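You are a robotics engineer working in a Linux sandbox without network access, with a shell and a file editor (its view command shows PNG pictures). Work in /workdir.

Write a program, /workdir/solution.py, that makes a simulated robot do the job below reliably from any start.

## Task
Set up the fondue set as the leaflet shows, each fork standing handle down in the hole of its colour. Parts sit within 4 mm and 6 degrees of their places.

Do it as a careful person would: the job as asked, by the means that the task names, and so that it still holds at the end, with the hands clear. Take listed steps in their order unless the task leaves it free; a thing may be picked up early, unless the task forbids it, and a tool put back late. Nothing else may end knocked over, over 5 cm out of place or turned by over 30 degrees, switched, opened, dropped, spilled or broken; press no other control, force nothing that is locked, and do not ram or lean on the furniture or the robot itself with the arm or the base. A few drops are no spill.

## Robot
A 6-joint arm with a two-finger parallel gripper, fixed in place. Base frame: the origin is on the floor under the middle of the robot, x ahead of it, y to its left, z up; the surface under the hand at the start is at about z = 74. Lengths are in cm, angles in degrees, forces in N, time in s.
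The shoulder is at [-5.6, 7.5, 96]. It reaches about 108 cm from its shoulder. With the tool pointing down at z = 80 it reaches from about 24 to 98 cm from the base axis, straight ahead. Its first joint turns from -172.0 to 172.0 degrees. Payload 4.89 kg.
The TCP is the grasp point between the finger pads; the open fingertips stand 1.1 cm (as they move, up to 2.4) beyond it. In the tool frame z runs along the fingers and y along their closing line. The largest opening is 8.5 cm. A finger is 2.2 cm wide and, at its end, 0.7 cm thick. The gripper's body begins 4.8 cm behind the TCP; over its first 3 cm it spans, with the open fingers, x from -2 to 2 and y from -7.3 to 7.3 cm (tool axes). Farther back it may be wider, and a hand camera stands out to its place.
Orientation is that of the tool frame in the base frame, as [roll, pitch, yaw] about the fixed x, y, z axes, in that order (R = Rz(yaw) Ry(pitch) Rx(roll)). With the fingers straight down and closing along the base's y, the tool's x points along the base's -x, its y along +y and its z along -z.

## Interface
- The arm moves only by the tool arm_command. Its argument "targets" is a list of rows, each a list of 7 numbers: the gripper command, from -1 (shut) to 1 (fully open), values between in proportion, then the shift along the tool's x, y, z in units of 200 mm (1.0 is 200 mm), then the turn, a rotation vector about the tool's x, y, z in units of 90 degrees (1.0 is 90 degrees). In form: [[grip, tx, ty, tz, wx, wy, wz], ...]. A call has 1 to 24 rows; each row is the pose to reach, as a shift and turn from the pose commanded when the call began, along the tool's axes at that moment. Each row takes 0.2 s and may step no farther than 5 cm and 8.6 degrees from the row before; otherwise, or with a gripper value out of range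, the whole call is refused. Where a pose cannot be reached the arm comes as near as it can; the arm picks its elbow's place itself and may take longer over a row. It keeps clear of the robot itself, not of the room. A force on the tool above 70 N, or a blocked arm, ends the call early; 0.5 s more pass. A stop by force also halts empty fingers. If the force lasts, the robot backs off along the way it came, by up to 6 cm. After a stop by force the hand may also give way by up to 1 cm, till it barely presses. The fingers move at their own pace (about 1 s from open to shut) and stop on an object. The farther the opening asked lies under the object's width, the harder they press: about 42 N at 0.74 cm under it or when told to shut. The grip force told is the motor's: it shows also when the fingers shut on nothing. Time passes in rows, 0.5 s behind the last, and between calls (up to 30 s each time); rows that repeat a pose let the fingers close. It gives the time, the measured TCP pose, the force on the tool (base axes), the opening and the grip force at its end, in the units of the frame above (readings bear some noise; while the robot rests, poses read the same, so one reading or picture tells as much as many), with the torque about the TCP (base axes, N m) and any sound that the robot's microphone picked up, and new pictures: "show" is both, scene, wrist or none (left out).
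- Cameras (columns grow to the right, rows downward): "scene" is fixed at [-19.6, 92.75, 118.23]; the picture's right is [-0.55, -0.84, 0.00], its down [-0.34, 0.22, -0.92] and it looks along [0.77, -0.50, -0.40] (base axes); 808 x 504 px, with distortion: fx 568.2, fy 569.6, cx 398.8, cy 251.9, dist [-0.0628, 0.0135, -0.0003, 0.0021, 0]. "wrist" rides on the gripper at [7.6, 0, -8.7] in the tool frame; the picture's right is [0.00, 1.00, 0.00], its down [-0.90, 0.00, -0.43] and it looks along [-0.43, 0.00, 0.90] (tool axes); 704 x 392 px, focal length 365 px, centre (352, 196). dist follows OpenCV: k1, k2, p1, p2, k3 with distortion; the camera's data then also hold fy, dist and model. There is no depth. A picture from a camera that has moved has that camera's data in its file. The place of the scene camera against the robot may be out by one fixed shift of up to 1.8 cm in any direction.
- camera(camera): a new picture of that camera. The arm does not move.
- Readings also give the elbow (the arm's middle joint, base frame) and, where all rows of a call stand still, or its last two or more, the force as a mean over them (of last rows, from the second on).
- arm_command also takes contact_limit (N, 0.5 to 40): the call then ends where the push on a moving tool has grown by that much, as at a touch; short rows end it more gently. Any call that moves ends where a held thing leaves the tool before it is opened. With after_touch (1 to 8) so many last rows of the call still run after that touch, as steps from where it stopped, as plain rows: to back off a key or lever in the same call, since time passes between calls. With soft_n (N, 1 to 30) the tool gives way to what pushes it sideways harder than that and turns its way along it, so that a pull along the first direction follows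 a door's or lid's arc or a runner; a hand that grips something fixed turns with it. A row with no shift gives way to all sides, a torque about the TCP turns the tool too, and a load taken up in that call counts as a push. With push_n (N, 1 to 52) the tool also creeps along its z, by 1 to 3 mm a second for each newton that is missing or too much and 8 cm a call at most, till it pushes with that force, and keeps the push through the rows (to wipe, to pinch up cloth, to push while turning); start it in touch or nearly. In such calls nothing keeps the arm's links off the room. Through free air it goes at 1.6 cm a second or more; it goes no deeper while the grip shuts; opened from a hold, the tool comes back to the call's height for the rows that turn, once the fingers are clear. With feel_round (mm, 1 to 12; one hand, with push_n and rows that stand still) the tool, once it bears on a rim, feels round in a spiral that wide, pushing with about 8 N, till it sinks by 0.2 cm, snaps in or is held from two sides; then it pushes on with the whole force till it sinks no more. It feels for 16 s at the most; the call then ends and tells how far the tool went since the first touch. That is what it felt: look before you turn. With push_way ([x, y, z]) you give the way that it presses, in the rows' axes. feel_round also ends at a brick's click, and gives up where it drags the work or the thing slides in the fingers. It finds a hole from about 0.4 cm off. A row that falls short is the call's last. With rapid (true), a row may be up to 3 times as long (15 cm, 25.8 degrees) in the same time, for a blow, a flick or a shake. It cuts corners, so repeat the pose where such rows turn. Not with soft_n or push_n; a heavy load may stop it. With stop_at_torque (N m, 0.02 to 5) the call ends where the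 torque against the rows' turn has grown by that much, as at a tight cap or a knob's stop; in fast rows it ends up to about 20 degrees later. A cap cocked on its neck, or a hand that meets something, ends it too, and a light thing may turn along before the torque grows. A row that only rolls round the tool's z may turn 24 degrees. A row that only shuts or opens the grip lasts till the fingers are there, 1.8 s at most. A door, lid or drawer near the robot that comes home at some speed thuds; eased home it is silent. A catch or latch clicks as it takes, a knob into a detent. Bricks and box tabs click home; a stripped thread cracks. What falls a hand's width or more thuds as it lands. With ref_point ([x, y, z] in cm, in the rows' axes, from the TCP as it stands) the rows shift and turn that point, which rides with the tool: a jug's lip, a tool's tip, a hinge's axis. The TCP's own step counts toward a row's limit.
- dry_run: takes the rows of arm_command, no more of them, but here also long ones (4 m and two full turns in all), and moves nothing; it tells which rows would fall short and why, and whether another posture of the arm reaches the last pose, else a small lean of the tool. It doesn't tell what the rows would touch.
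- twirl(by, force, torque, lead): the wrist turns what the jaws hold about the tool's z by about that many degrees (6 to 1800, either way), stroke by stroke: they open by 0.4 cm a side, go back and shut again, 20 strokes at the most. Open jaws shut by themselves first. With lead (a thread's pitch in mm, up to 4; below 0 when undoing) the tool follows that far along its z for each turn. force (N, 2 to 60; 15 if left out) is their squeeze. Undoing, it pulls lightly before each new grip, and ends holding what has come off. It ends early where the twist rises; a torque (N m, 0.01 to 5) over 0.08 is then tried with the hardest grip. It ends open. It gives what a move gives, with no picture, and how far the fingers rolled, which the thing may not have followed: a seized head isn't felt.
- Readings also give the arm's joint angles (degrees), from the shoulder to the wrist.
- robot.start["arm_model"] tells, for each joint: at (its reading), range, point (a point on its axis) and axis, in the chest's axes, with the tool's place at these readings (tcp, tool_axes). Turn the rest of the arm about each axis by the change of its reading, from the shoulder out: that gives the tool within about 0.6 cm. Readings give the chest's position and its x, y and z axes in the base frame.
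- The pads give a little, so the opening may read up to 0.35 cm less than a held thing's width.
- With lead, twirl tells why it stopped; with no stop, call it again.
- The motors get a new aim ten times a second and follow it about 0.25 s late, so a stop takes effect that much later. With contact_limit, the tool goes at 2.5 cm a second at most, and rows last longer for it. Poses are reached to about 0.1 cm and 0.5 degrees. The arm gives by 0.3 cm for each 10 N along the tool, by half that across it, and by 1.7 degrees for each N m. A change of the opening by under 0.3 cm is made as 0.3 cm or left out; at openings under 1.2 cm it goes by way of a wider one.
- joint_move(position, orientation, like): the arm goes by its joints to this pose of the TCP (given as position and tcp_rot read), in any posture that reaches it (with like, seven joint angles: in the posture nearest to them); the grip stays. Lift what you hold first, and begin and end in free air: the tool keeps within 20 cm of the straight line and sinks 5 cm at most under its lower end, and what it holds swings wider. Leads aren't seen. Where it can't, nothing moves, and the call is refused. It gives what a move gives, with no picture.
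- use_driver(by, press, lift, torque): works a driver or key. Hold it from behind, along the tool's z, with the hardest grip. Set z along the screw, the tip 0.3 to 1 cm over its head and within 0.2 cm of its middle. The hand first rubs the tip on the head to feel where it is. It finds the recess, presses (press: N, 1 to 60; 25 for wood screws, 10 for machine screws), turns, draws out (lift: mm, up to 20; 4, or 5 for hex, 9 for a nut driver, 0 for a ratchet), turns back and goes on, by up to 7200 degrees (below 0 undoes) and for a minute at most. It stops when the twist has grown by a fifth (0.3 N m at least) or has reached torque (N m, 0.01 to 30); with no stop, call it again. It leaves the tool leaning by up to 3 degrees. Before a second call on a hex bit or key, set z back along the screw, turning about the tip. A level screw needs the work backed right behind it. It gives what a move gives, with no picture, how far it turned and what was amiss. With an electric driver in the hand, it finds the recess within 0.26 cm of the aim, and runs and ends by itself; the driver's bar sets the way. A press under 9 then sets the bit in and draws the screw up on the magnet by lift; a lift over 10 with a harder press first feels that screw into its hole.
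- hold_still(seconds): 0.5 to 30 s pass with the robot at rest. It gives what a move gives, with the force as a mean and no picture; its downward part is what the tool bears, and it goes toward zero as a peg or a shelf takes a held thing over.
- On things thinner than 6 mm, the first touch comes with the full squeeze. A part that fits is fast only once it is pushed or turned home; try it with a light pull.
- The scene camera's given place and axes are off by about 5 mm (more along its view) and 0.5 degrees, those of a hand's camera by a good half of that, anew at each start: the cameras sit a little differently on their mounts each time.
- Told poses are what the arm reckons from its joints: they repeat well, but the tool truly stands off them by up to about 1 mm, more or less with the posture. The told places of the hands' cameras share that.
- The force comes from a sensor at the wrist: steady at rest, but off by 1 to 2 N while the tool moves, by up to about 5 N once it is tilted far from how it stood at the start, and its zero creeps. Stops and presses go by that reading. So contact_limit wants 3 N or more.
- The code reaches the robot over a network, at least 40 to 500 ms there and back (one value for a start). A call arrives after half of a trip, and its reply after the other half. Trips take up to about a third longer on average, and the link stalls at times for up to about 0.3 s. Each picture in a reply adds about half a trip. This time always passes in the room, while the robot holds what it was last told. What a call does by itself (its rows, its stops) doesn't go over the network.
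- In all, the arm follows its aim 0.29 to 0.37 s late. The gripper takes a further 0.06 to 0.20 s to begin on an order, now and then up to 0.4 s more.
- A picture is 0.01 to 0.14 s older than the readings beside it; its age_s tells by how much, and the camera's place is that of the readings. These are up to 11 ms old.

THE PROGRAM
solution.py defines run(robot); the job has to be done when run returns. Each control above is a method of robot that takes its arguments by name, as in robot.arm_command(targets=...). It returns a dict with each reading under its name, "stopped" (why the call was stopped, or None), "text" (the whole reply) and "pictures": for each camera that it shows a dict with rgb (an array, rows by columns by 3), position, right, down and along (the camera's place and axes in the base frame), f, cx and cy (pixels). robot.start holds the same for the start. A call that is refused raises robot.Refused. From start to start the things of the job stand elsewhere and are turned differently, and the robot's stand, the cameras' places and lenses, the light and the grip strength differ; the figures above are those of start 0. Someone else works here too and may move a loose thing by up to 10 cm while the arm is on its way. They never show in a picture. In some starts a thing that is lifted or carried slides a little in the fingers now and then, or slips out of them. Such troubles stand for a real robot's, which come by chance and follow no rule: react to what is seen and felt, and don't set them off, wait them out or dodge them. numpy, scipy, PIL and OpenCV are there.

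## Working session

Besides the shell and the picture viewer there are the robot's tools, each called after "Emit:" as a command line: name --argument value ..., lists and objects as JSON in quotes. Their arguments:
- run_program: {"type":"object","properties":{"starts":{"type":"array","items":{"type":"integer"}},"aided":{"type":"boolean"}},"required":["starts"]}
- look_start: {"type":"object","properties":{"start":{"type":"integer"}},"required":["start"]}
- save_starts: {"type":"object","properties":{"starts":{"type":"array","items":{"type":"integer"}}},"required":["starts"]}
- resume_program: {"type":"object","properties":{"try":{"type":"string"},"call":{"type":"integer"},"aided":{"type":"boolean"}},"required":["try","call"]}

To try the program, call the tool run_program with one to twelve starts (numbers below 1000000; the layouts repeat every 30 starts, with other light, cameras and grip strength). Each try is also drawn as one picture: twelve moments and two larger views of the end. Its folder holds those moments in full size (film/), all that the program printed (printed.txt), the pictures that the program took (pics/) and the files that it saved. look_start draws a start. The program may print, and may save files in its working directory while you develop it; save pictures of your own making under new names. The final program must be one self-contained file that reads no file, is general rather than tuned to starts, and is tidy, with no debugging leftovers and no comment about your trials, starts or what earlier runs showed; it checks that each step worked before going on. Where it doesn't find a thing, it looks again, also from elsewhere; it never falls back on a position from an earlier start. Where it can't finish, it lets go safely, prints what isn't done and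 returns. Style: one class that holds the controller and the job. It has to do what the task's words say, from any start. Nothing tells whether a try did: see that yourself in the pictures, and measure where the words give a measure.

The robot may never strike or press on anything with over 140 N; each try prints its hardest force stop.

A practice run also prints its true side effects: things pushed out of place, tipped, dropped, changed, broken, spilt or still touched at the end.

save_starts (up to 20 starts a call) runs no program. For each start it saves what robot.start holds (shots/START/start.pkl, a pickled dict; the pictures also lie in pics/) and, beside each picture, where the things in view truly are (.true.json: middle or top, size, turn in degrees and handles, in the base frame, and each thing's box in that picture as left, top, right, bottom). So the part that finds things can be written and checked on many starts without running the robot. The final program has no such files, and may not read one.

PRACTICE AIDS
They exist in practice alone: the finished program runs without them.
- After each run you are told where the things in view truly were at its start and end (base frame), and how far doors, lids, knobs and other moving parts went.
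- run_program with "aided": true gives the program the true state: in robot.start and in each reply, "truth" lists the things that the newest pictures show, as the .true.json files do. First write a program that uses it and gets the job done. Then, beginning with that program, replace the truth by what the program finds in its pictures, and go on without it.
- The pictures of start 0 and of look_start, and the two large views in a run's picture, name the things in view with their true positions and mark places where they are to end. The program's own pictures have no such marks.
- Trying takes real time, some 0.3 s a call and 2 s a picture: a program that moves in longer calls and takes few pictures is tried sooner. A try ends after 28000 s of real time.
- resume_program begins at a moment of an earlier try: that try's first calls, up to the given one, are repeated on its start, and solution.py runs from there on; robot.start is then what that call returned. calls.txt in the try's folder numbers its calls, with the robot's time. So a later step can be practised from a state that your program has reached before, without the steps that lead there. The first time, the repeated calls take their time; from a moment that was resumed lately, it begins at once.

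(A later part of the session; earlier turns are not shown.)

```bash
cd /workdir; ls; ls runs | head -50; grep EVENT runs/008*/out.txt | head -60
```

```text
dev
pics
runs
shots
solution.py
start0
003_start0
004_start23
005_start1
005_start10
005_start20
006_start10
007_start0
007_start1
007_start3
007_start4
008_start11
008_start12
008_start13
008_start14
008_start15
008_start16
008_start17
008_start5
008_start7
008_start9
runs/008_start11/out.txt:EVENT SLIDE blue fondue fork 318.9 gt 305.6 in tool [0.11 0.16 0.14] tilt 0 op 1.17
runs/008_start11/out.txt:EVENT SLIDE yellow fondue fork 384.4 gt 370.9 in tool [0.21 0.18 0.09] tilt 0 op 1.17
runs/008_start11/out.txt:EVENT SLIDE red fondue fork 450.5 gt 437.1 in tool [0.12 0.14 0.05] tilt 0 op 1.17
runs/008_start12/out.txt:EVENT MOVED 244.9 pot ring [45.8, 50.1, 82.8] -40.0 [45.6, 50.1, 83.8] -37.0 1
runs/008_start12/out.txt:EVENT MOVED 248.5 pot ring [46.0, 50.1, 83.3] -37.0 [46.3, 50.0, 82.2] -47.0 48
runs/008_start12/out.txt:EVENT SLIDE yellow fondue fork 341.8 gt 330.3 in tool [-0.07  0.    0.16] tilt 1 op 1.16
runs/008_start13/out.txt:EVENT MOVED 276.0 pot ring [53.5, 50.5, 81.0] -64.0 [53.9, 49.6, 81.0] -54.0 34
runs/008_start13/out.txt:EVENT SLIDE blue fondue fork 321.4 gt 306.4 in tool [-0.07  0.17 -0.05] tilt 1 op 1.15
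runs/008_start13/out.txt:EVENT SLIDE yellow fondue fork 382.2 gt 367.1 in tool [-0.03  0.2   0.01] tilt 0 op 1.15
runs/008_start14/out.txt:EVENT MOVED 290.4 leg0 [36.8, 55.0, 81.0] -47.0 [34.7, 57.9, 77.1] 89.0 112
runs/008_start14/out.txt:EVENT MOVED 290.4 pot ring [41.3, 50.2, 84.3] -69.0 [41.4, 49.8, 82.2] -78.0 48
runs/008_start14/out.txt:EVENT MOVED 290.4 fondue pot [40.6, 52.2, 87.3] -68.0 [39.4, 52.9, 82.4] -82.0 48
runs/008_start14/out.txt:EVENT MOVED 291.9 leg0 [34.7, 57.9, 77.1] 89.0 [33.6, 60.2, 76.1] 90.0 113
runs/008_start15/out.txt:EVENT SLIP candle cup 39.0 stopped in row 4: th at [17.76 61.35 86.83] grip at [17.79 61.34 77.33] 37.3 op 4.0
runs/008_start15/out.txt:EVENT LIES candle cup {'name': 'candle cup', 'centre': [17.7, 61.4, 75.2], 'size': [4.8, 4.8, 1.6], 'yaw': -32.0, 'tilt': 0, 'foot_top_z': [74.4, 76.0]}
runs/008_start15/out.txt:EVENT SLIDE leg0 226.6 gt 221.6 in tool [-0.03  0.06  0.21] tilt 0 op 1.22
runs/008_start16/out.txt:EVENT SLIDE tea light 79.1 gt 76.4 in tool [-0.04 -0.04  0.35] tilt 0 op 3.71
runs/008_start16/out.txt:EVENT SLIDE fondue pot 273.6 gt 271.0 in tool [ 0.05 -0.13  0.85] tilt 1 op 0.59
runs/008_start16/out.txt:EVENT MOVED 285.9 pot ring [46.8, 49.5, 83.7] -25.0 [46.9, 49.1, 82.8] -29.0 27
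runs/008_start16/out.txt:EVENT SLIDE red fondue fork 457.7 gt 444.7 in tool [-0.13  0.03  0.11] tilt 0 op 1.15
runs/008_start17/out.txt:EVENT SLIDE fondue pot 253.8 gt 248.6 in tool [ 0.12 -0.03  0.59] tilt 1 op 0.6
runs/008_start9/out.txt:EVENT SLIP leg1 124.2 stopped in row 5: th at [26.26 65.08 92.97] grip at [26.24 65.   82.63] 122.8 op 0.0
runs/008_start9/out.txt:EVENT LIES leg1 {'name': 'stand leg', 'centre': [26.2, 65.0, 79.4], 'size': [1.2, 1.2, 10.0], 'yaw': -41.0, 'tilt': 0, 'foot_top_z': [74.4, 84.4]}
runs/008_start9/out.txt:EVENT SLIDE leg0 188.2 gt 184.2 in tool [-0.08  0.02  0.18] tilt 1 op 1.19
runs/008_start9/out.txt:EVENT SLIDE fondue pot 252.2 gt 250.3 in tool [-0.05  0.01  0.18] tilt 1 op 0.59
runs/008_start9/out.txt:EVENT SLIDE blue fondue fork 302.1 gt 290.1 in tool [-0.    0.03  0.18] tilt 1 op 1.15
```

```bash
cd /workdir; cat dev/proto2.py
```

```text
import numpy as np, pickle, json
from scipy.spatial.transform import Rotation as Rot
np.set_printoptions(precision=2,suppress=True,linewidth=200)
R0=np.diag([-1.0, 1.0, -1.0])
def tool_R(yaw, tilt=0.0,roll=0): return Rot.from_euler('ZYX',[yaw,-tilt,roll],degrees=True).as_matrix()@R0
def ang(p,R):
    y,t,r=Rot.from_matrix(R@R0).as_euler('ZYX',degrees=True); j=np.degrees(np.arctan2(p[1],p[0]-6))-11
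    return np.array([(y-j+180)%360-180+j,-t,r])
def tip(w): return 1.1+np.sqrt(5.67**2-(3.7-(8.5-w)/2)**2)-4.3
def dirv(a): return np.array([np.cos(np.radians(a)),np.sin(np.radians(a)),0])
Z=np.array([0,0,1.])
OUT=open('out.txt','w')
def P(*a): print(*a,file=OUT,flush=True)
class Slip(Exception): pass
class C:
    def __init__(s, robot):
        s.r = robot; s.w=8.5; s.log=[]; s.T={}; s.cur=''; s.take(robot.start)
    def take(s,d):
        s.last=d; s.p=np.array(d['position']); s.R=Rot.from_euler('xyz', d['tcp_rot'], degrees=True).as_matrix()
        for t in d.get('truth',[]):
            n=t['name']
            if n=='stand leg':
                old=[k for k in s.T if k.startswith('leg')]
                dd=lambda k: np.linalg.norm(np.array(s.T[k]['centre'])-t['centre'])
                if s.last is s.r.start: n=f'leg{len(old)}'
                elif min(map(dd,old))<0.7: n=min(old,key=dd)
                else: n=s.cur if s.cur.startswith('leg') else min(old,key=dd)
            if n in s.T and n!=s.cur and 'yaw' in t and np.linalg.norm(np.array(s.T[n]['centre'])-t['centre'])>0.8: P('EVENT MOVED',d['time'],n,s.T[n]['centre'],s.T[n]['yaw'],t['centre'],t['yaw'],t['tilt'])
            s.T[n]=t
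    def move(s, p=None, R=None, w=None, step=4.0, astep=8.0, show=None, hold=0, tag='', **kw):
        p = s.p if p is None else np.array(p, float); R = s.R if R is None else R
        if w is not None: s.w = w
        p0, a0, a1 = s.p.copy(), ang(s.p,s.R), ang(p,R)
        n = max(1, int(np.ceil(max(np.linalg.norm(p - p0) / step, np.abs(a1-a0).sum() / astep))))
        poses = [(p0 + (p - p0) * k / n, tool_R(*(a0+(a1-a0)*k/n))) for k in range(1, n + 1)] + [(p, R)] * hold
        while poses:
            ch, poses = poses[:22], poses[22:]
            rows = [[float(s.w/4.25-1)] + (s.R.T @ (q - s.p) / 20).tolist() + (Rot.from_matrix(s.R.T @ Q).as_rotvec() / (np.pi / 2)).tolist() for q, Q in ch]
            a = dict(kw)
            if show and not poses: a['show'] = show
            s.take(s.r.arm_command(targets=rows, **a))
            if s.last['stopped'] and 'left the tool' in s.last['stopped']:
                P('EVENT SLIP',s.cur,s.last['time'],s.last['stopped'][:20],'at',s.p,'grip at',s.g,s.gt,'op',s.last['opening']); raise Slip
            if s.last['stopped'] or 'out of reach' in s.last['text']:
                P('STOP', (s.last['stopped'] or '')[:60], [l for l in s.last['text'].split('\n') if 'reach' in l]); break
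        d=s.last
        if tag: P('%-12s t%.0f'%(tag,d['time']),s.p,'err',s.p-p,'F',d['force'],'T',d['torque'],'op',d['opening'],d['finger_force'])
        if show: s.log.append(dict(d,tag=tag,cur=s.cur))
        return d
    def tr(s,n):
        t=s.T[n]; P('      ',n,t['centre'],t['yaw'],t['tilt'],t['foot_top_z']); return np.array(t['centre'],float)
    def fetch(s,n,pose,w0,w1):
        s.cur=''; p,R=pose(); s.move([*s.p[:2],max(s.p[2],98)]); s.move([*p[:2],98],R,w=8.5)
        c=np.array(s.T[n]['centre']); j=np.degrees(np.arctan2(c[1],c[0]))
        s.move([*c[:2],93],tool_R(j),show='wrist',tag='look1 '+n,hold=1); s.move([*c[:2],91],tool_R(j-70),show='wrist',tag='look2 '+n,hold=1)
        p,R=pose(); s.move([*p[:2],94],R,w=w0); s.move(p+4*Z,R,show='wrist',tag='above '+n)
        p,R=pose(); s.move(p+4*Z,R); s.move(p,R,step=2,show='wrist',tag='at',hold=1); c=s.tr(n)
        s.cur=n; s.move(w=w1,hold=4,tag='grip',show='wrist'); s.g=s.p.copy(); s.gt=s.last['time']; s.rel=s.R.T@(s.tr(n)-s.p); s.tl=s.T[n]['tilt']
        s.move([*s.p[:2],93],step=3,show='wrist',tag='lift',hold=1); s.check(n)
    def check(s,n):
        rel=s.R.T@(s.tr(n)-s.p)
        if np.linalg.norm(rel-s.rel)>0.17: P('EVENT SLIDE',n,s.last['time'],'gt',s.gt,'in tool',rel-s.rel,'tilt',s.T[n]['tilt'],'op',s.last['opening']); s.rel=rel
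    def put(s,n,p,R,w,zc=93,above=1.2,lim=5,off=None):
        s.move([*p[:2],zc],R,tag='carry',show='wrist'); s.check(n)
        if off is not None: p=p+[*(off-s.tr(n)[:2]),0]
        s.move(p+(above+2)*Z,hold=1); s.move(p+above*Z,hold=2,show='wrist',tag='over'); s.check(n)
        s.move(p-0.5*Z,step=0.15,contact_limit=lim,tag='down',show='wrist'); s.tr(n)
        s.move(w=w,hold=3,tag='open'); s.move(s.p-R[:,2]*6,step=2,show='wrist',tag='clear'); s.tr(n)
    def tryit(s,n,f):
        for k in range(3):
            try: return f()
            except Slip:
                s.move([*s.p[:2],97],w=8.5,show='both',tag='slipped'); c=s.tr(n); P('EVENT LIES',n,s.T[n]); j=np.degrees(np.arctan2(c[1],c[0]))
                for a in (0,-70,70): s.move([*c[:2],97],tool_R(j+a)); s.move([*c[:2],92],show='wrist',tag='after',hold=1)
                if s.T[n]['tilt'] not in ((0,1,2,3) if 'fork' not in n else range(85,95)): return
def run(robot):
    c=C(robot)
    try: job(c)
    finally: pickle.dump(c.log,open('log.pkl','wb'))
def job(c):
    def board():
        b=c.T['fondue board']; x=dirv(b['yaw']); return np.array([*b['centre'][:2],0])-2.9*x,b['yaw']
    def at(n,z): return np.array([*c.tr(n)[:2],c.T[n]['foot_top_z'][0]+z])
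    R=tool_R(45)
    o,a=board(); o=o+2.9*dirv(a)
    c.move(o+Z*112-5*dirv(45),R,show='wrist',tag='wide')
    for y,z,t in ((45,96,0),(-45,90,-10),(135,92,10)): c.move(o+Z*z,tool_R(y,t),show='wrist',tag='cal',hold=1)
    def f():
        c.fetch('candle cup',lambda:(at('candle cup',0.8+tip(4.8)),R),6.8,4.0)
        c.put('candle cup',board()[0]+Z*(76.2+0.8+tip(4.8)),R,6.0,off=board()[0][:2])
    c.tryit('candle cup',f)
    def f():
        c.fetch('tea light',lambda:(at('tea light',1.0+tip(3.8)),R),5.8,3.4)
        c.put('tea light',board()[0]+Z*(77.1+1.0+tip(3.8)),R,5.0,above=1.5,off=board()[0][:2])
    c.tryit('tea light',f)
    for k in range(3):
        n=f'leg{2-k}'
        def f():
            c.fetch(n,lambda:(at(n,8.2),R),3.2,0.0)
            o,a=board(); h=o+5.8*dirv(a+90-120*k)
            c.put(n,h+Z*(74.6+8.2),R,3.2,zc=94,above=2.7,off=h[:2])
        c.tryit(n,f)
    def ring():
        a=c.T['pot ring']['yaw']; return at('pot ring',0.1+tip(2.45))+5.675*dirv(a+150),tool_R(a+60)
    def f():
        c.fetch('pot ring',ring,4.5,0)
        o,a=board(); a+=150
        c.put('pot ring',o+5.675*dirv(a)+Z*(83.5+tip(2.45)),tool_R(a-90),4.0,above=1.8,off=o[:2])
    c.tryit('pot ring',f)
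    def pot():
        a=c.T['fondue pot']['yaw']; return at('fondue pot',3.9+tip(.5))+(2.4+5.4)*dirv(a),tool_R(a+90)
    def f():
        c.fetch('fondue pot',pot,3.0,0)
        o,a=board()
        c.put('fondue pot',o+5.4*dirv(a)+Z*(83.4+3.9+tip(.5)),tool_R(a+90),2.5,zc=94,above=1.7)
    c.tryit('fondue pot',f)
    for n,y in (('blue',5),('yellow',0),('red',-5)):
        n+=' fondue fork'
        def fork():
            f=c.T[n]; R=tool_R(f['yaw'],25); return c.tr(n)+3.8*dirv(f['yaw'])-R[:,2]*1.55,R
        def f():
            c.fetch(n,fork,2.8,0)
            o,a=board(); R2=tool_R(a,-65); h=o+11.8*dirv(a)+y*dirv(a+90)
            p=h+Z*(74.6+5.8)-R2[:,2]*1.55
            c.move(R=tool_R(a,0)); q=p+8*dirv(a); q[2]=88
            c.move(q,R2,show='both',tag='turned'); c.check(n)
            c.put(n,p,R2,2.8,zc=86,above=2.8,off=h[:2])
            c.move(c.p+8*dirv(a)); c.move([*c.p[:2],94],tool_R(a,-20))
        c.tryit(n,f)
    c.move([*c.p[:2],100],tool_R(45)); o,a=board(); c.move(o+Z*101,tool_R(45),show='both',tag='end',w=8.5)
    for n in c.T: c.tr(n) if 'yaw' in c.T[n] else 0
```

```bash
cd /workdir; cat dev/v0.py; echo ------; cat dev/fitboard.py; echo -----; cat dev/ik.py; echo ----; cat dev/mont.py
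```

```text
import pickle,numpy as np,cv2
from scipy.spatial.transform import Rotation as Rot
from scipy.optimize import least_squares
from scipy.ndimage import map_coordinates, gaussian_filter1d
np.set_printoptions(precision=3,suppress=True,linewidth=200)
class V:
    def __init__(s,d,fix=np.zeros(7)):
        w=d['pictures']['wrist']; s.rgb=w['rgb']; s.C0=np.stack([w['right'],w['down'],w['along']],1); s.p0=np.array(w['position']); s.f0=w['f']; s.c=np.array([w['cx'],w['cy']]); s.set(fix)
        s.img=cv2.GaussianBlur(s.rgb.astype(np.float32),(0,0),0.6)
    def set(s,fix):
        s.p=s.p0+s.C0@fix[:3]; s.C=s.C0@Rot.from_rotvec(fix[3:6],degrees=True).as_matrix(); s.f=s.f0*(1+fix[6]); return s
    def proj(s,P):
        q=(np.asarray(P)-s.p)@s.C; return q[...,:2]/q[...,2:]*s.f+s.c
    def ray(s,uv):
        uv=np.asarray(uv,float); return np.concatenate([(uv-s.c)/s.f,np.ones(uv.shape[:-1]+(1,))],-1)@s.C.T
    def plane(s,uv,z):
        r=s.ray(uv); return s.p+r*((z-s.p[2])/r[...,2])[...,None]
    def sample(s,uv):
        return cv2.remap(s.img,uv[...,0].astype(np.float32),uv[...,1].astype(np.float32),cv2.INTER_LINEAR)
    def circ(s,c,r,w,n=48,pol=0):
        a=np.arange(n)*2*np.pi/n; d=np.stack([np.cos(a),np.sin(a),0*a],1); t=np.linspace(-w,w,41)
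        P=np.asarray(c)+d[:,None]*(r+t)[None,:,None]; S=s.sample(s.proj(P))
        G=np.gradient(gaussian_filter1d(S,1,axis=1),axis=1); g=np.linalg.norm(G,axis=2) if pol==0 else pol*G.sum(2)
        k=g[:,1:-1].argmax(1)+1; i=np.arange(n); y0,y1,y2=g[i,k-1],g[i,k],g[i,k+1]
        o=np.clip(0.5*(y0-y2)/(y0-2*y1+y2-1e-9),-1,1)
        return s.proj(np.asarray(c)+d*(r+t[k]+o*(t[1]-t[0]))[:,None])
def fitc(P):
    x=np.r_[P[:,:2].mean(0),1]; r=least_squares(lambda x:np.linalg.norm(P[:,:2]-x[:2],axis=1)-x[2],x,loss='cauchy',f_scale=0.03); return r.x, np.median(abs(r.fun))
------
import sys; sys.path.insert(0,'dev')
from v0 import *
out={}
for run in ('005_start20','005_start10','005_start1'):
    L=pickle.load(open(f'runs/{run}/log.pkl','rb')); T={t['name']:t for d in L for t in d['truth']}
    vs=[V(d) for d in L[1:8]]
    a=np.radians(T['fondue board']['yaw']); Rb=np.array([[np.cos(a),-np.sin(a)],[np.sin(a),np.cos(a)]]); b=np.array(T['fondue board']['centre'][:2])
    M=np.array([[-8.1,-2.95],[-3,5.9],[2.1,-2.95],[-3,0],[9,-5.1],[9,0],[9,5.1]])
    P=np.c_[M@Rb.T+b,[76.8]*7]
    rad=[.65,.65,.65,2.5,1.4,1.4,1.4]
    fix=np.zeros(7)
    for it in range(4):
        obs=[]
        for i,v in enumerate(vs):
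            for j in range(7):
                c=P[j].copy()
                if it==0 and j!=3:
                    g=np.stack(np.meshgrid(np.linspace(-1,1,41),np.linspace(-1,1,41),[0]),-1)[:,:,0]+c
                    S=cv2.GaussianBlur(v.sample(v.proj(g)).sum(2),(0,0),6); k=np.unravel_index(S.argmin(),S.shape); c=g[k]
                if it==0 and j==3: continue
                uv=v.circ(c,rad[j],0.25,pol=1 if j<4 else 0); x,e=fitc(v.plane(uv,c[2]))
                ok=e<0.015 and abs(x[2]-rad[j])<0.15 and np.linalg.norm(x[:2]-c[:2])<0.5
                if ok and j!=3: obs.append((i,j,uv))
                if it==3 and j==3: print('recess',x,e)
        def res(x):
            out=[]
            for v in vs: v.set(np.r_[x[:6],x[-1]*FF])
            for i,j,uv in obs:
                q=vs[i].plane(uv,x[6]); out.append((np.linalg.norm(q[:,:2]-x[7+3*j:9+3*j],axis=1)-x[9+3*j])*5/x[-2]*0+(np.linalg.norm(q[:,:2]-x[7+3*j:9+3*j],axis=1)-x[9+3*j]))
            return np.r_[np.concatenate(out),x[:3]*0.03,x[3:6]*0.03,(x[6]-76.8)*0.03,x[-1]*0.1,(x[7+9:7+12]-x0[7+9:7+12])]
        FF=int(sys.argv[1])
        x0=np.r_[fix[:6],76.8,np.c_[P[:,:2],rad].ravel(),1,0]
        r=least_squares(res,x0,loss='cauchy',f_scale=0.03); fix[:6]=r.x[:6]; fix[6]=r.x[-1]*FF; res(r.x)
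        H=r.x[7:-2].reshape(-1,3); P=np.c_[H[:,:2],[r.x[6]]*7]; rad=H[:,2]; P[3]=P[:3].mean(0)
    print(run,r.x[:7],r.x[-1],np.median(abs(r.fun)),len(obs)); out[run]=fix
    u=P[6,:2]-P[4,:2];u/=np.linalg.norm(u); R2=np.array([[u[1],u[0]],[-u[0],u[1]]]); print(np.c_[(P[:,:2]-b)@Rb,(P[:,:2]-P[3,:2])@R2,rad])
    for i,v in enumerate(vs):
        print(i,np.array([fitc(v.plane(uv,P[0,2]))[0][:2]-P[j,:2] for ii,j,uv in obs if ii==i]).mean(0),end=' ')
    print()
pickle.dump(out,open('dev/fix.pkl','wb'))
-----
import sys; sys.path.insert(0,'dev')
from base import *
def ik(p,R):
    a=R[:,2]; W=np.asarray(p)-24.2*a; x,y=W[0]-6,W[1]; rho=np.hypot(x,y)
    t=np.arctan2(y,x)-np.arcsin(13.4/rho); u=np.array([np.cos(t),np.sin(t),0]); n=np.array([-u[1],u[0],0])
    e=np.cross(n,a); s=np.linalg.norm(e); e/=s; W1=W+10*e
    d=np.hypot((W1-[6,0,0])@u,W1[2]-96)
    j5=np.degrees(np.arccos(a@n)); j6=np.degrees(np.arctan2(-e@R[:,1],e@R[:,0]))
    return np.degrees(t),d,j5,j6,W1[2]
if __name__=='__main__':
    L=pickle.load(open('runs/004_start23/log.pkl','rb'))
    for d in L[::3]: print(np.round(ik(d['position'],Rot.from_euler('xyz',d['tcp_rot'],degrees=True).as_matrix()),1),d['joint angles'])
    for s in range(30):
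        T={t['name']:t for f in('scene','wrist') for t in json.load(open(f'shots/{s}/pics/000_{f}.true.json'))['things']}
        b=T['fondue board']; a=np.radians(b['yaw']); x=np.array([np.cos(a),np.sin(a),0]); y=np.array([-x[1],x[0],0])
        p=np.array([*b['centre'][:2],83])+8.9*x+5*y
        o='%2d %4d'%(s,b['yaw'])
        for tilt in (45,55,65):
            r=ik(p,tool_R(b['yaw']+180,tilt)); o+=' | %d: d %.1f j5 %3.0f j6 %4.0f z %.0f'%(tilt,*r[1:])
        f=T['yellow fondue fork']; r=ik(f['centre'],tool_R(f['yaw'],25)); o+=' || d %.1f j5 %3.0f j6 %4.0f'%r[1:4]
        r=ik(p,tool_R(b['yaw']+90,60)); o+=' || side d %.1f j5 %3.0f j6 %4.0f z %.0f'%r[1:]
        print(o)
----
import sys,cv2,numpy as np
out=sys.argv[1]; cols=int(sys.argv[2]); sc=float(sys.argv[3]); ims=[]
for f in sys.argv[4:]:
    a=cv2.imread(f); a=cv2.resize(a,(int(704*sc),int(392*sc)),interpolation=cv2.INTER_CUBIC if sc>1 else cv2.INTER_AREA)
    cv2.putText(a,f.split('/')[-1][:-4],(5,16),0,0.55,(0,255,255),2); ims.append(a)
while len(ims)%cols: ims.append(ims[0]*0)
cv2.imwrite(out,np.vstack([np.hstack(ims[i:i+cols]) for i in range(0,len(ims),cols)]))
```

View /workdir/start0/pics/000_scene.png

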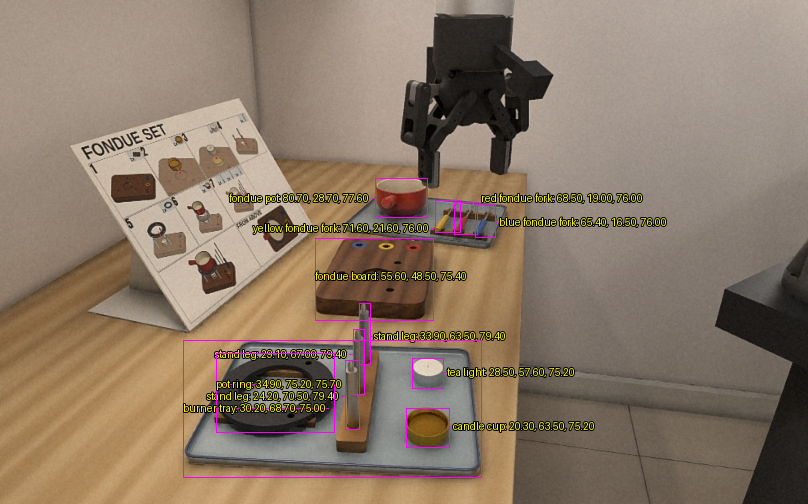

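```bash
cd /workdir; ls runs/008_start12 runs/008_start12/pics | head -30; sed -n 1,200p runs/008_start12/out.txt | cut -c1-170 | grep -A14 -B3 "^over" | sed -n 30,110p
```

```text
runs/008_start12:
calls.txt
film
film.png
log.pkl
out.txt
pics
printed.txt
solution.py

runs/008_start12/pics:
000_scene.json
000_scene.png
000_wrist.json
000_wrist.png
001_wrist.json
001_wrist.png
002_wrist.json
002_wrist.png
003_wrist.json
003_wrist.png
007_wrist.json
007_wrist.png
011_wrist.json
011_wrist.png
012_wrist.json
012_wrist.png
015_wrist.json
015_wrist.png
017_wrist.json
       tea light [45.7, 50.0, 77.9] -40.0 0 [77.1, 78.8]
       leg2 [28.1, 64.7, 79.4] -41.0 0 [74.4, 84.4]
look1 leg2   t86 [28.1  64.68 93.04] err [ 0.   -0.02  0.04] F [-0.1, 0.2, 0.9] T [-0.02, 0.01, 0.01] op 8.52 0.0
look2 leg2   t89 [28.12 64.7  90.96] err [ 0.02  0.   -0.04] F [0.2, -0.4, 0.2] T [0.06, 0.02, 0.0] op 8.52 0.1
       leg2 [28.1, 64.7, 79.4] -41.0 0 [74.4, 84.4]
above leg2   t93 [28.06 64.64 86.56] err [-0.04 -0.06 -0.04] F [0.4, -0.2, 0.2] T [0.03, 0.05, 0.01] op 3.2 0.0
       leg2 [28.1, 64.7, 79.4] -41.0 0 [74.4, 84.4]
at           t95 [28.1  64.69 82.69] err [ 0.   -0.01  0.09] F [0.2, 0.0, 0.4] T [0.0, 0.03, 0.01] op 3.2 0.0
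--
carry        t103 [49.15 54.7  94.04] err [-0.02  0.02  0.04] F [-0.3, -0.1, -0.6] T [0.01, -0.04, 0.0] op 1.2 23.7
       leg2 [49.2, 54.6, 90.8] -41.0 0 [85.8, 95.8]
       leg2 [49.2, 54.6, 90.8] -41.0 0 [85.8, 95.8]
over         t107 [49.11 54.71 85.52] err [-0.04 -0.04  0.02] F [-0.1, -0.6, -0.3] T [0.08, 0.0, 0.0] op 1.2 24.1
       leg2 [49.1, 54.7, 82.3] -41.0 0 [77.3, 87.3]
STOP stopped in row 22: the force on the tool changed by as much  []
down         t112 [49.16 54.83 82.85] err [0.01 0.08 0.55] F [0.1, -0.2, 0.4] T [0.02, 0.02, 0.01] op 1.2 23.9
       leg2 [49.1, 54.8, 79.6] -41.0 0 [74.6, 84.6]
open         t114 [49.16 54.83 82.85] err [0. 0. 0.] F [0.0, -0.1, -0.2] T [0.01, 0.0, 0.01] op 3.2 0.0
clear        t115 [49.12 54.78 88.89] err [-0.04 -0.05  0.04] F [0.2, -0.4, -0.1] T [0.06, 0.04, -0.01] op 3.2 0.0
       leg2 [49.2, 54.7, 79.6] -41.0 0 [74.6, 84.6]
       leg1 [23.5, 68.6, 79.4] -41.0 0 [74.4, 84.4]
look1 leg1   t121 [23.54 68.63 92.99] err [ 0.04  0.03 -0.01] F [0.2, -0.1, 0.5] T [0.01, 0.04, 0.01] op 8.48 0.1
look2 leg1   t124 [23.54 68.63 90.93] err [ 0.04  0.03 -0.07] F [-0.1, -0.4, 0.4] T [0.06, 0.0, 0.0] op 8.48 0.0
       leg1 [23.5, 68.6, 79.4] -41.0 0 [74.4, 84.4]
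above leg1   t128 [23.56 68.56 86.62] err [ 0.06 -0.04  0.02] F [0.0, -0.4, 0.4] T [0.07, 0.0, 0.01] op 3.2 0.1
       leg1 [23.5, 68.6, 79.4] -41.0 0 [74.4, 84.4]
at           t130 [23.45 68.66 82.54] err [-0.05  0.06 -0.06] F [0.0, -0.2, 0.3] T [0.04, 0.0, 0.01] op 3.2 0.1
--
carry        t137 [48.01 44.72 94.  ] err [0.06 0.01 0.  ] F [0.3, -0.3, -0.6] T [0.02, 0.05, 0.0] op 1.2 23.6
       leg1 [48.0, 44.7, 90.8] -41.0 0 [85.8, 95.8]
       leg1 [48.0, 44.7, 90.8] -41.0 0 [85.8, 95.8]
over         t140 [47.88 44.67 85.5 ] err [-0.02 -0.04  0.  ] F [0.5, -0.4, -0.6] T [0.06, 0.07, 0.0] op 1.2 23.6
       leg1 [47.9, 44.7, 82.3] -41.0 0 [77.3, 87.3]
STOP stopped in row 22: the force on the tool changed by as much  []
down         t146 [47.91 44.74 82.74] err [0.01 0.03 0.44] F [-0.2, -0.1, 0.0] T [0.05, -0.07, 0.01] op 1.2 23.9
       leg1 [47.9, 44.8, 79.6] -40.0 0 [74.6, 84.6]
open         t148 [47.91 44.74 82.74] err [0. 0. 0.] F [0.3, -0.2, 0.2] T [0.04, 0.04, 0.01] op 3.2 0.0
clear        t149 [47.86 44.73 88.75] err [-0.05 -0.01  0.01] F [-0.1, -0.3, -0.1] T [0.03, 0.0, -0.01] op 3.2 0.1
       leg1 [47.9, 44.8, 79.6] -40.0 0 [74.6, 84.6]
       leg0 [19.0, 72.5, 79.4] -41.0 0 [74.4, 84.4]
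look1 leg0   t156 [19.01 72.56 92.99] err [ 0.01  0.06 -0.01] F [0.1, -0.3, 0.2] T [0.04, 0.03, 0.01] op 8.48 0.1
look2 leg0   t159 [18.97 72.46 90.97] err [-0.03 -0.04 -0.03] F [0.3, -0.5, 0.3] T [0.07, 0.04, 0.0] op 8.48 0.1
       leg0 [19.0, 72.5, 79.4] -41.0 0 [74.4, 84.4]
above leg0   t162 [18.98 72.44 86.65] err [-0.02 -0.06  0.05] F [-0.1, 0.1, 0.2] T [0.0, -0.01, 0.0] op 3.16 0.1
       leg0 [19.0, 72.5, 79.4] -41.0 0 [74.4, 84.4]
at           t165 [18.97 72.45 82.57] err [-0.03 -0.05 -0.03] F [0.1, -0.2, 0.5] T [0.03, 0.02, 0.02] op 3.16 0.1
--
carry        t172 [39.98 50.72 94.03] err [ 0.05 -0.03  0.03] F [0.0, 0.4, -0.6] T [-0.07, 0.0, -0.01] op 1.2 23.7
       leg0 [40.0, 50.8, 90.8] -40.0 0 [85.8, 95.8]
       leg0 [40.0, 50.8, 90.8] -40.0 0 [85.8, 95.8]
over         t175 [39.87 50.64 85.48] err [ 0.02 -0.06 -0.02] F [0.3, 0.0, 0.0] T [-0.01, 0.05, 0.0] op 1.2 23.5
       leg0 [39.9, 50.7, 82.2] -37.0 2 [77.2, 87.2]
STOP stopped in row 6: the force on the tool changed by as much a []
down         t177 [39.88 50.71 85.1 ] err [0.03 0.01 2.8 ] F [0.7, 0.0, 0.8] T [0.03, 0.03, 0.01] op 1.2 23.5
       leg0 [39.9, 50.7, 81.8] -37.0 2 [76.8, 86.8]
open         t179 [39.88 50.71 85.1 ] err [0. 0. 0.] F [0.3, -0.3, 0.6] T [0.05, 0.05, 0.01] op 3.2 0.0
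clear        t181 [39.84 50.68 91.1 ] err [-0.04 -0.03  0.  ] F [-0.2, -0.4, -0.3] T [0.06, -0.02, -0.01] op 3.2 0.1
       leg0 [41.7, 55.2, 77.4] -28.0 90 [76.5, 78.3]
       pot ring [30.1, 76.2, 75.7] -41.0 0 [75.3, 76.1]
look1 pot ring t187 [30.1  76.22 92.97] err [ 0.    0.02 -0.03] F [-0.2, 0.2, 0.4] T [-0.03, -0.01, 0.0] op 8.48 0.1
look2 pot ring t190 [30.12 76.26 90.97] err [ 0.02  0.06 -0.03] F [0.3, -0.2, 0.2] T [0.03, 0.05, 0.01] op 8.48 0.1
       pot ring [30.1, 76.2, 75.7] -41.0 0 [75.3, 76.1]
above pot ring t193 [28.26 81.61 81.81] err [ 0.01  0.04 -0.02] F [0.5, 0.1, 0.4] T [-0.02, 0.07, 0.01] op 4.48 0.0
       pot ring [30.1, 76.2, 75.7] -41.0 0 [75.3, 76.1]
at           t196 [28.25 81.47 77.82] err [-0.   -0.1  -0.01] F [-0.3, -0.1, 0.6] T [0.0, -0.04, 0.0] op 4.48 0.0
--
carry        t204 [43.48 55.28 93.1 ] err [0.01 0.01 0.1 ] F [-0.5, 0.3, -1.6] T [0.05, -0.01, 0.0] op 2.52 23.8
       pot ring [45.5, 50.0, 91.0] -38.0 0 [90.5, 91.5]
       pot ring [45.5, 50.0, 91.0] -38.0 0 [90.5, 91.5]
over         t206 [43.68 55.28 87.78] err [ 0.03 -0.03  0.05] F [-0.2, -0.1, -1.7] T [0.11, 0.01, 0.0] op 2.52 23.8
       pot ring [45.8, 50.0, 85.7] -38.0 0 [85.2, 86.1]
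STOP stopped in row 16: the force on the tool changed by as much  []
down         t210 [43.65 55.38 85.78] err [-0.    0.07  0.35] F [-0.1, -0.4, -1.7] T [0.15, 0.03, 0.01] op 2.52 23.6
       pot ring [45.7, 50.1, 83.8] -38.0 3 [82.9, 84.6]
open         t213 [43.65 55.38 85.81] err [0.   0.   0.03] F [0.3, -0.1, -0.2] T [0.01, 0.05, 0.0] op 3.96 0.0
clear        t214 [43.6  55.33 91.79] err [-0.05 -0.05 -0.02] F [0.3, 0.0, -0.5] T [0.0, 0.05, -0.01] op 3.96 0.1
       pot ring [46.0, 50.1, 82.2] -48.0 48 [74.9, 89.5]
       fondue pot [75.4, 28.5, 77.6] -61.0 0 [74.4, 80.8]
look1 fondue pot t221 [75.43 28.54 93.  ] err [0.03 0.04 0.  ] F [0.5, 0.0, 0.1] T [-0.01, 0.07, 0.0] op 8.52 0.0
look2 fondue pot t224 [75.47 28.52 90.96] err [ 0.07  0.02 -0.04] F [0.3, -0.1, 0.1] T [0.02, 0.03, 0.02] op 8.52 0.1
       fondue pot [75.4, 28.5, 77.6] -61.0 0 [74.4, 80.8]
```

```bash
cd /workdir; cat > dev/ml.py <<'E'
import sys,cv2,pickle,numpy as np
# ml.py out run cols scale idx...
out=sys.argv[1]; L=pickle.load(open(f'runs/{sys.argv[2]}/log.pkl','rb')); cols=int(sys.argv[3]); sc=float(sys.argv[4]); ims=[]
if len(sys.argv)==5: print([(i,d['tag']) for i,d in enumerate(L)]); sys.exit()
for i in sys.argv[5:]:
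    d=L[int(i)]; a=d['pictures']['wrist']['rgb'][...,::-1]; a=cv2.resize(a,(int(704*sc),int(392*sc)),interpolation=cv2.INTER_CUBIC if sc>1 else cv2.INTER_AREA)
    cv2.putText(a,f"{i} {d['tag']}",(5,16),0,0.55,(0,255,255),2); ims.append(a)
while len(ims)%cols: ims.append(ims[0]*0)
cv2.imwrite(out,np.vstack([np.hstack(ims[i:i+cols]) for i in range(0,len(ims),cols)]))
E
python dev/ml.py x 008_start11 1 1; python dev/ml.py /tmp/a.png 008_start11 3 0.85 0 1 24 26 28 29 31 32 33
```

```text
[(0, 'wide'), (1, 'cal'), (2, 'cal'), (3, 'cal'), (4, 'look1 candle cup'), (5, 'look2 candle cup'), (6, 'above candle cup'), (7, 'at'), (8, 'grip'), (9, 'lift'), (10, 'carry'), (11, 'over'), (12, 'down'), (13, 'clear'), (14, 'look1 tea light'), (15, 'look2 tea light'), (16, 'above tea light'), (17, 'at'), (18, 'grip'), (19, 'lift'), (20, 'carry'), (21, 'over'), (22, 'down'), (23, 'clear'), (24, 'look1 leg2'), (25, 'look2 leg2'), (26, 'above leg2'), (27, 'at'), (28, 'grip'), (29, 'lift'), (30, 'carry'), (31, 'over'), (32, 'down'), (33, 'clear'), (34, 'look1 leg1'), (35, 'look2 leg1'), (36, 'above leg1'), (37, 'at'), (38, 'grip'), (39, 'lift'), (40, 'carry'), (41, 'over'), (42, 'down'), (43, 'clear'), (44, 'look1 leg0'), (45, 'look2 leg0'), (46, 'above leg0'), (47, 'at'), (48, 'grip'), (49, 'lift'), (50, 'carry'), (51, 'over'), (52, 'down'), (53, 'clear'), (54, 'look1 pot ring'), (55, 'look2 pot ring'), (56, 'above pot ring'), (57, 'at'), (58, 'grip'), (59, 'lift'), (60, 'carry'), (61, 'over'), (62, 'down'), (63, 'clear'), (64, 'look1 fondue pot'), (65, 'look2 fondue pot'), (66, 'above fondue pot'), (67, 'at'), (68, 'grip'), (69, 'lift'), (70, 'carry'), (71, 'over'), (72, 'down'), (73, 'clear'), (74, 'look1 blue fondue fork'), (75, 'look2 blue fondue fork'), (76, 'above blue fondue fork'),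 (77, 'at'), (78, 'grip'), (79, 'lift'), (80, 'turned'), (81, 'carry'), (82, 'over'), (83, 'down'), (84, 'clear'), (85, 'look1 yellow fondue fork'), (86, 'look2 yellow fondue fork'), (87, 'above yellow fondue fork'), (88, 'at'), (89, 'grip'), (90, 'lift'), (91, 'turned'), (92, 'carry'), (93, 'over'), (94, 'down'), (95, 'clear'), (96, 'look1 red fondue fork'), (97, 'look2 red fondue fork'), (98, 'above red fondue fork'), (99, 'at'), (100, 'grip'), (101, 'lift'), (102, 'turned'), (103, 'carry'), (104, 'over'), (105, 'down'), (106, 'clear'), (107, 'end')]
```

View /tmp/a.png

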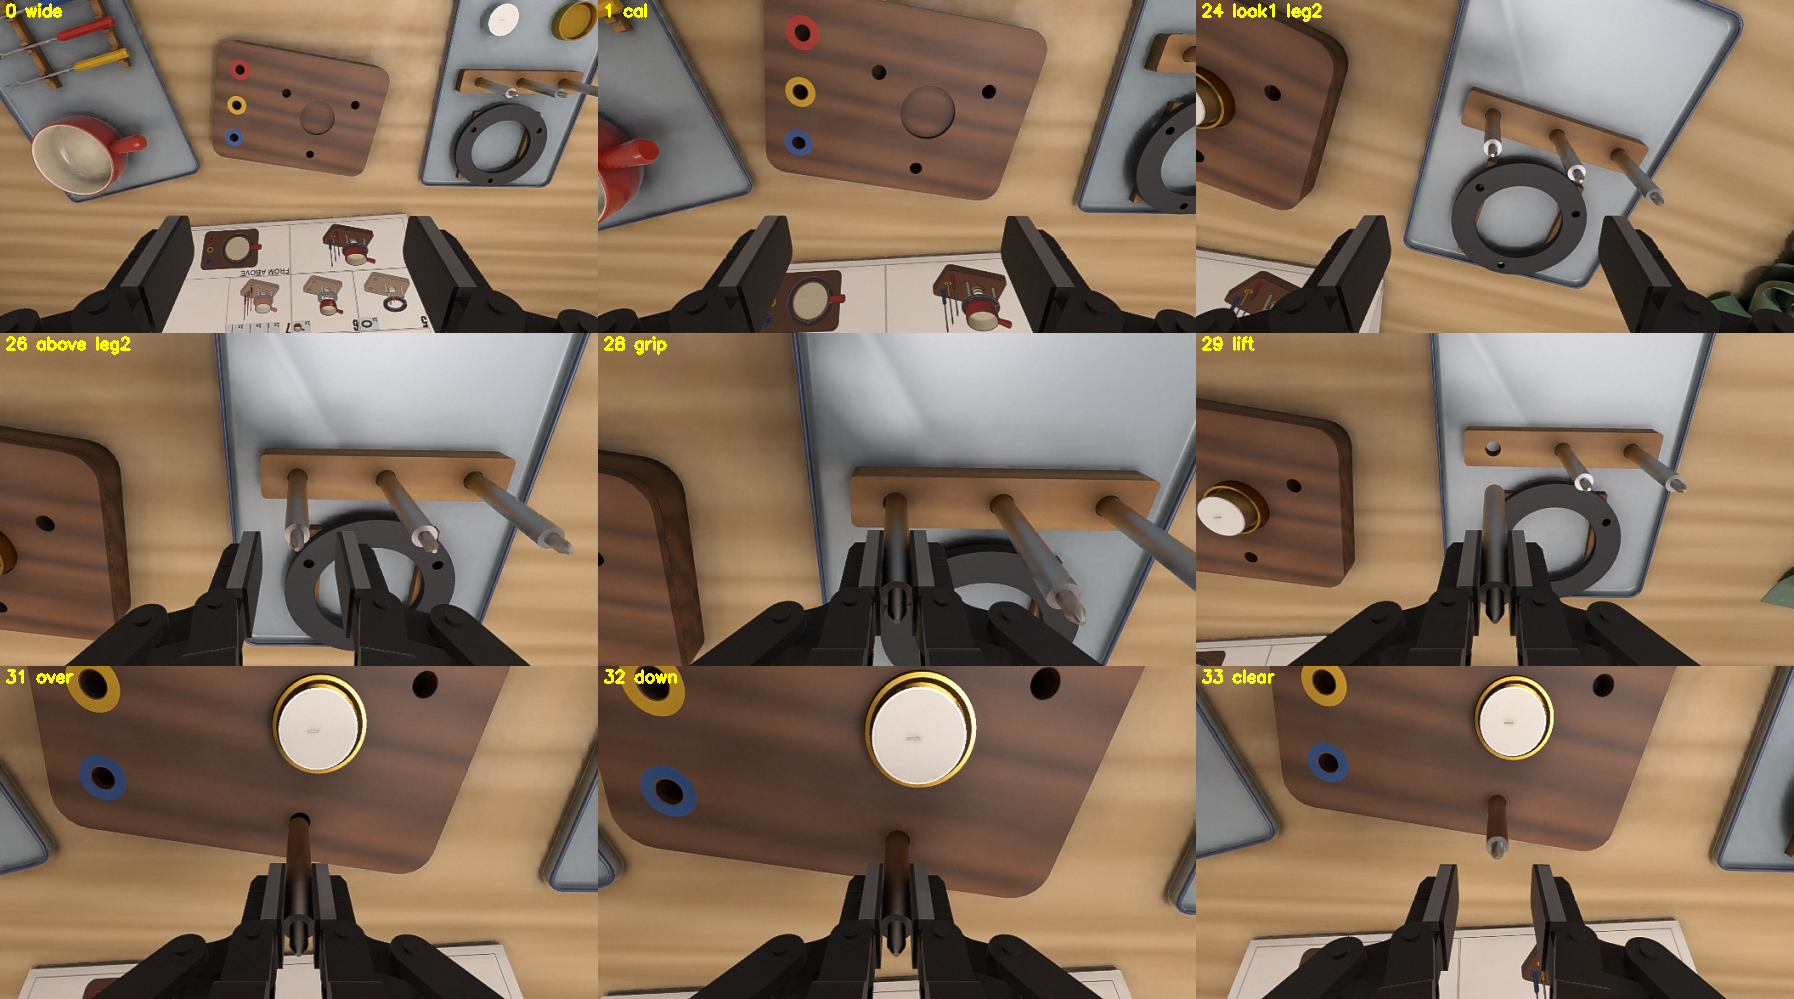

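```bash
cd /workdir; python dev/ml.py /tmp/a.png 008_start11 3 0.85 11 21 54 60 61 64 70 71 73 74 79 82
```

```text
(no output)
```

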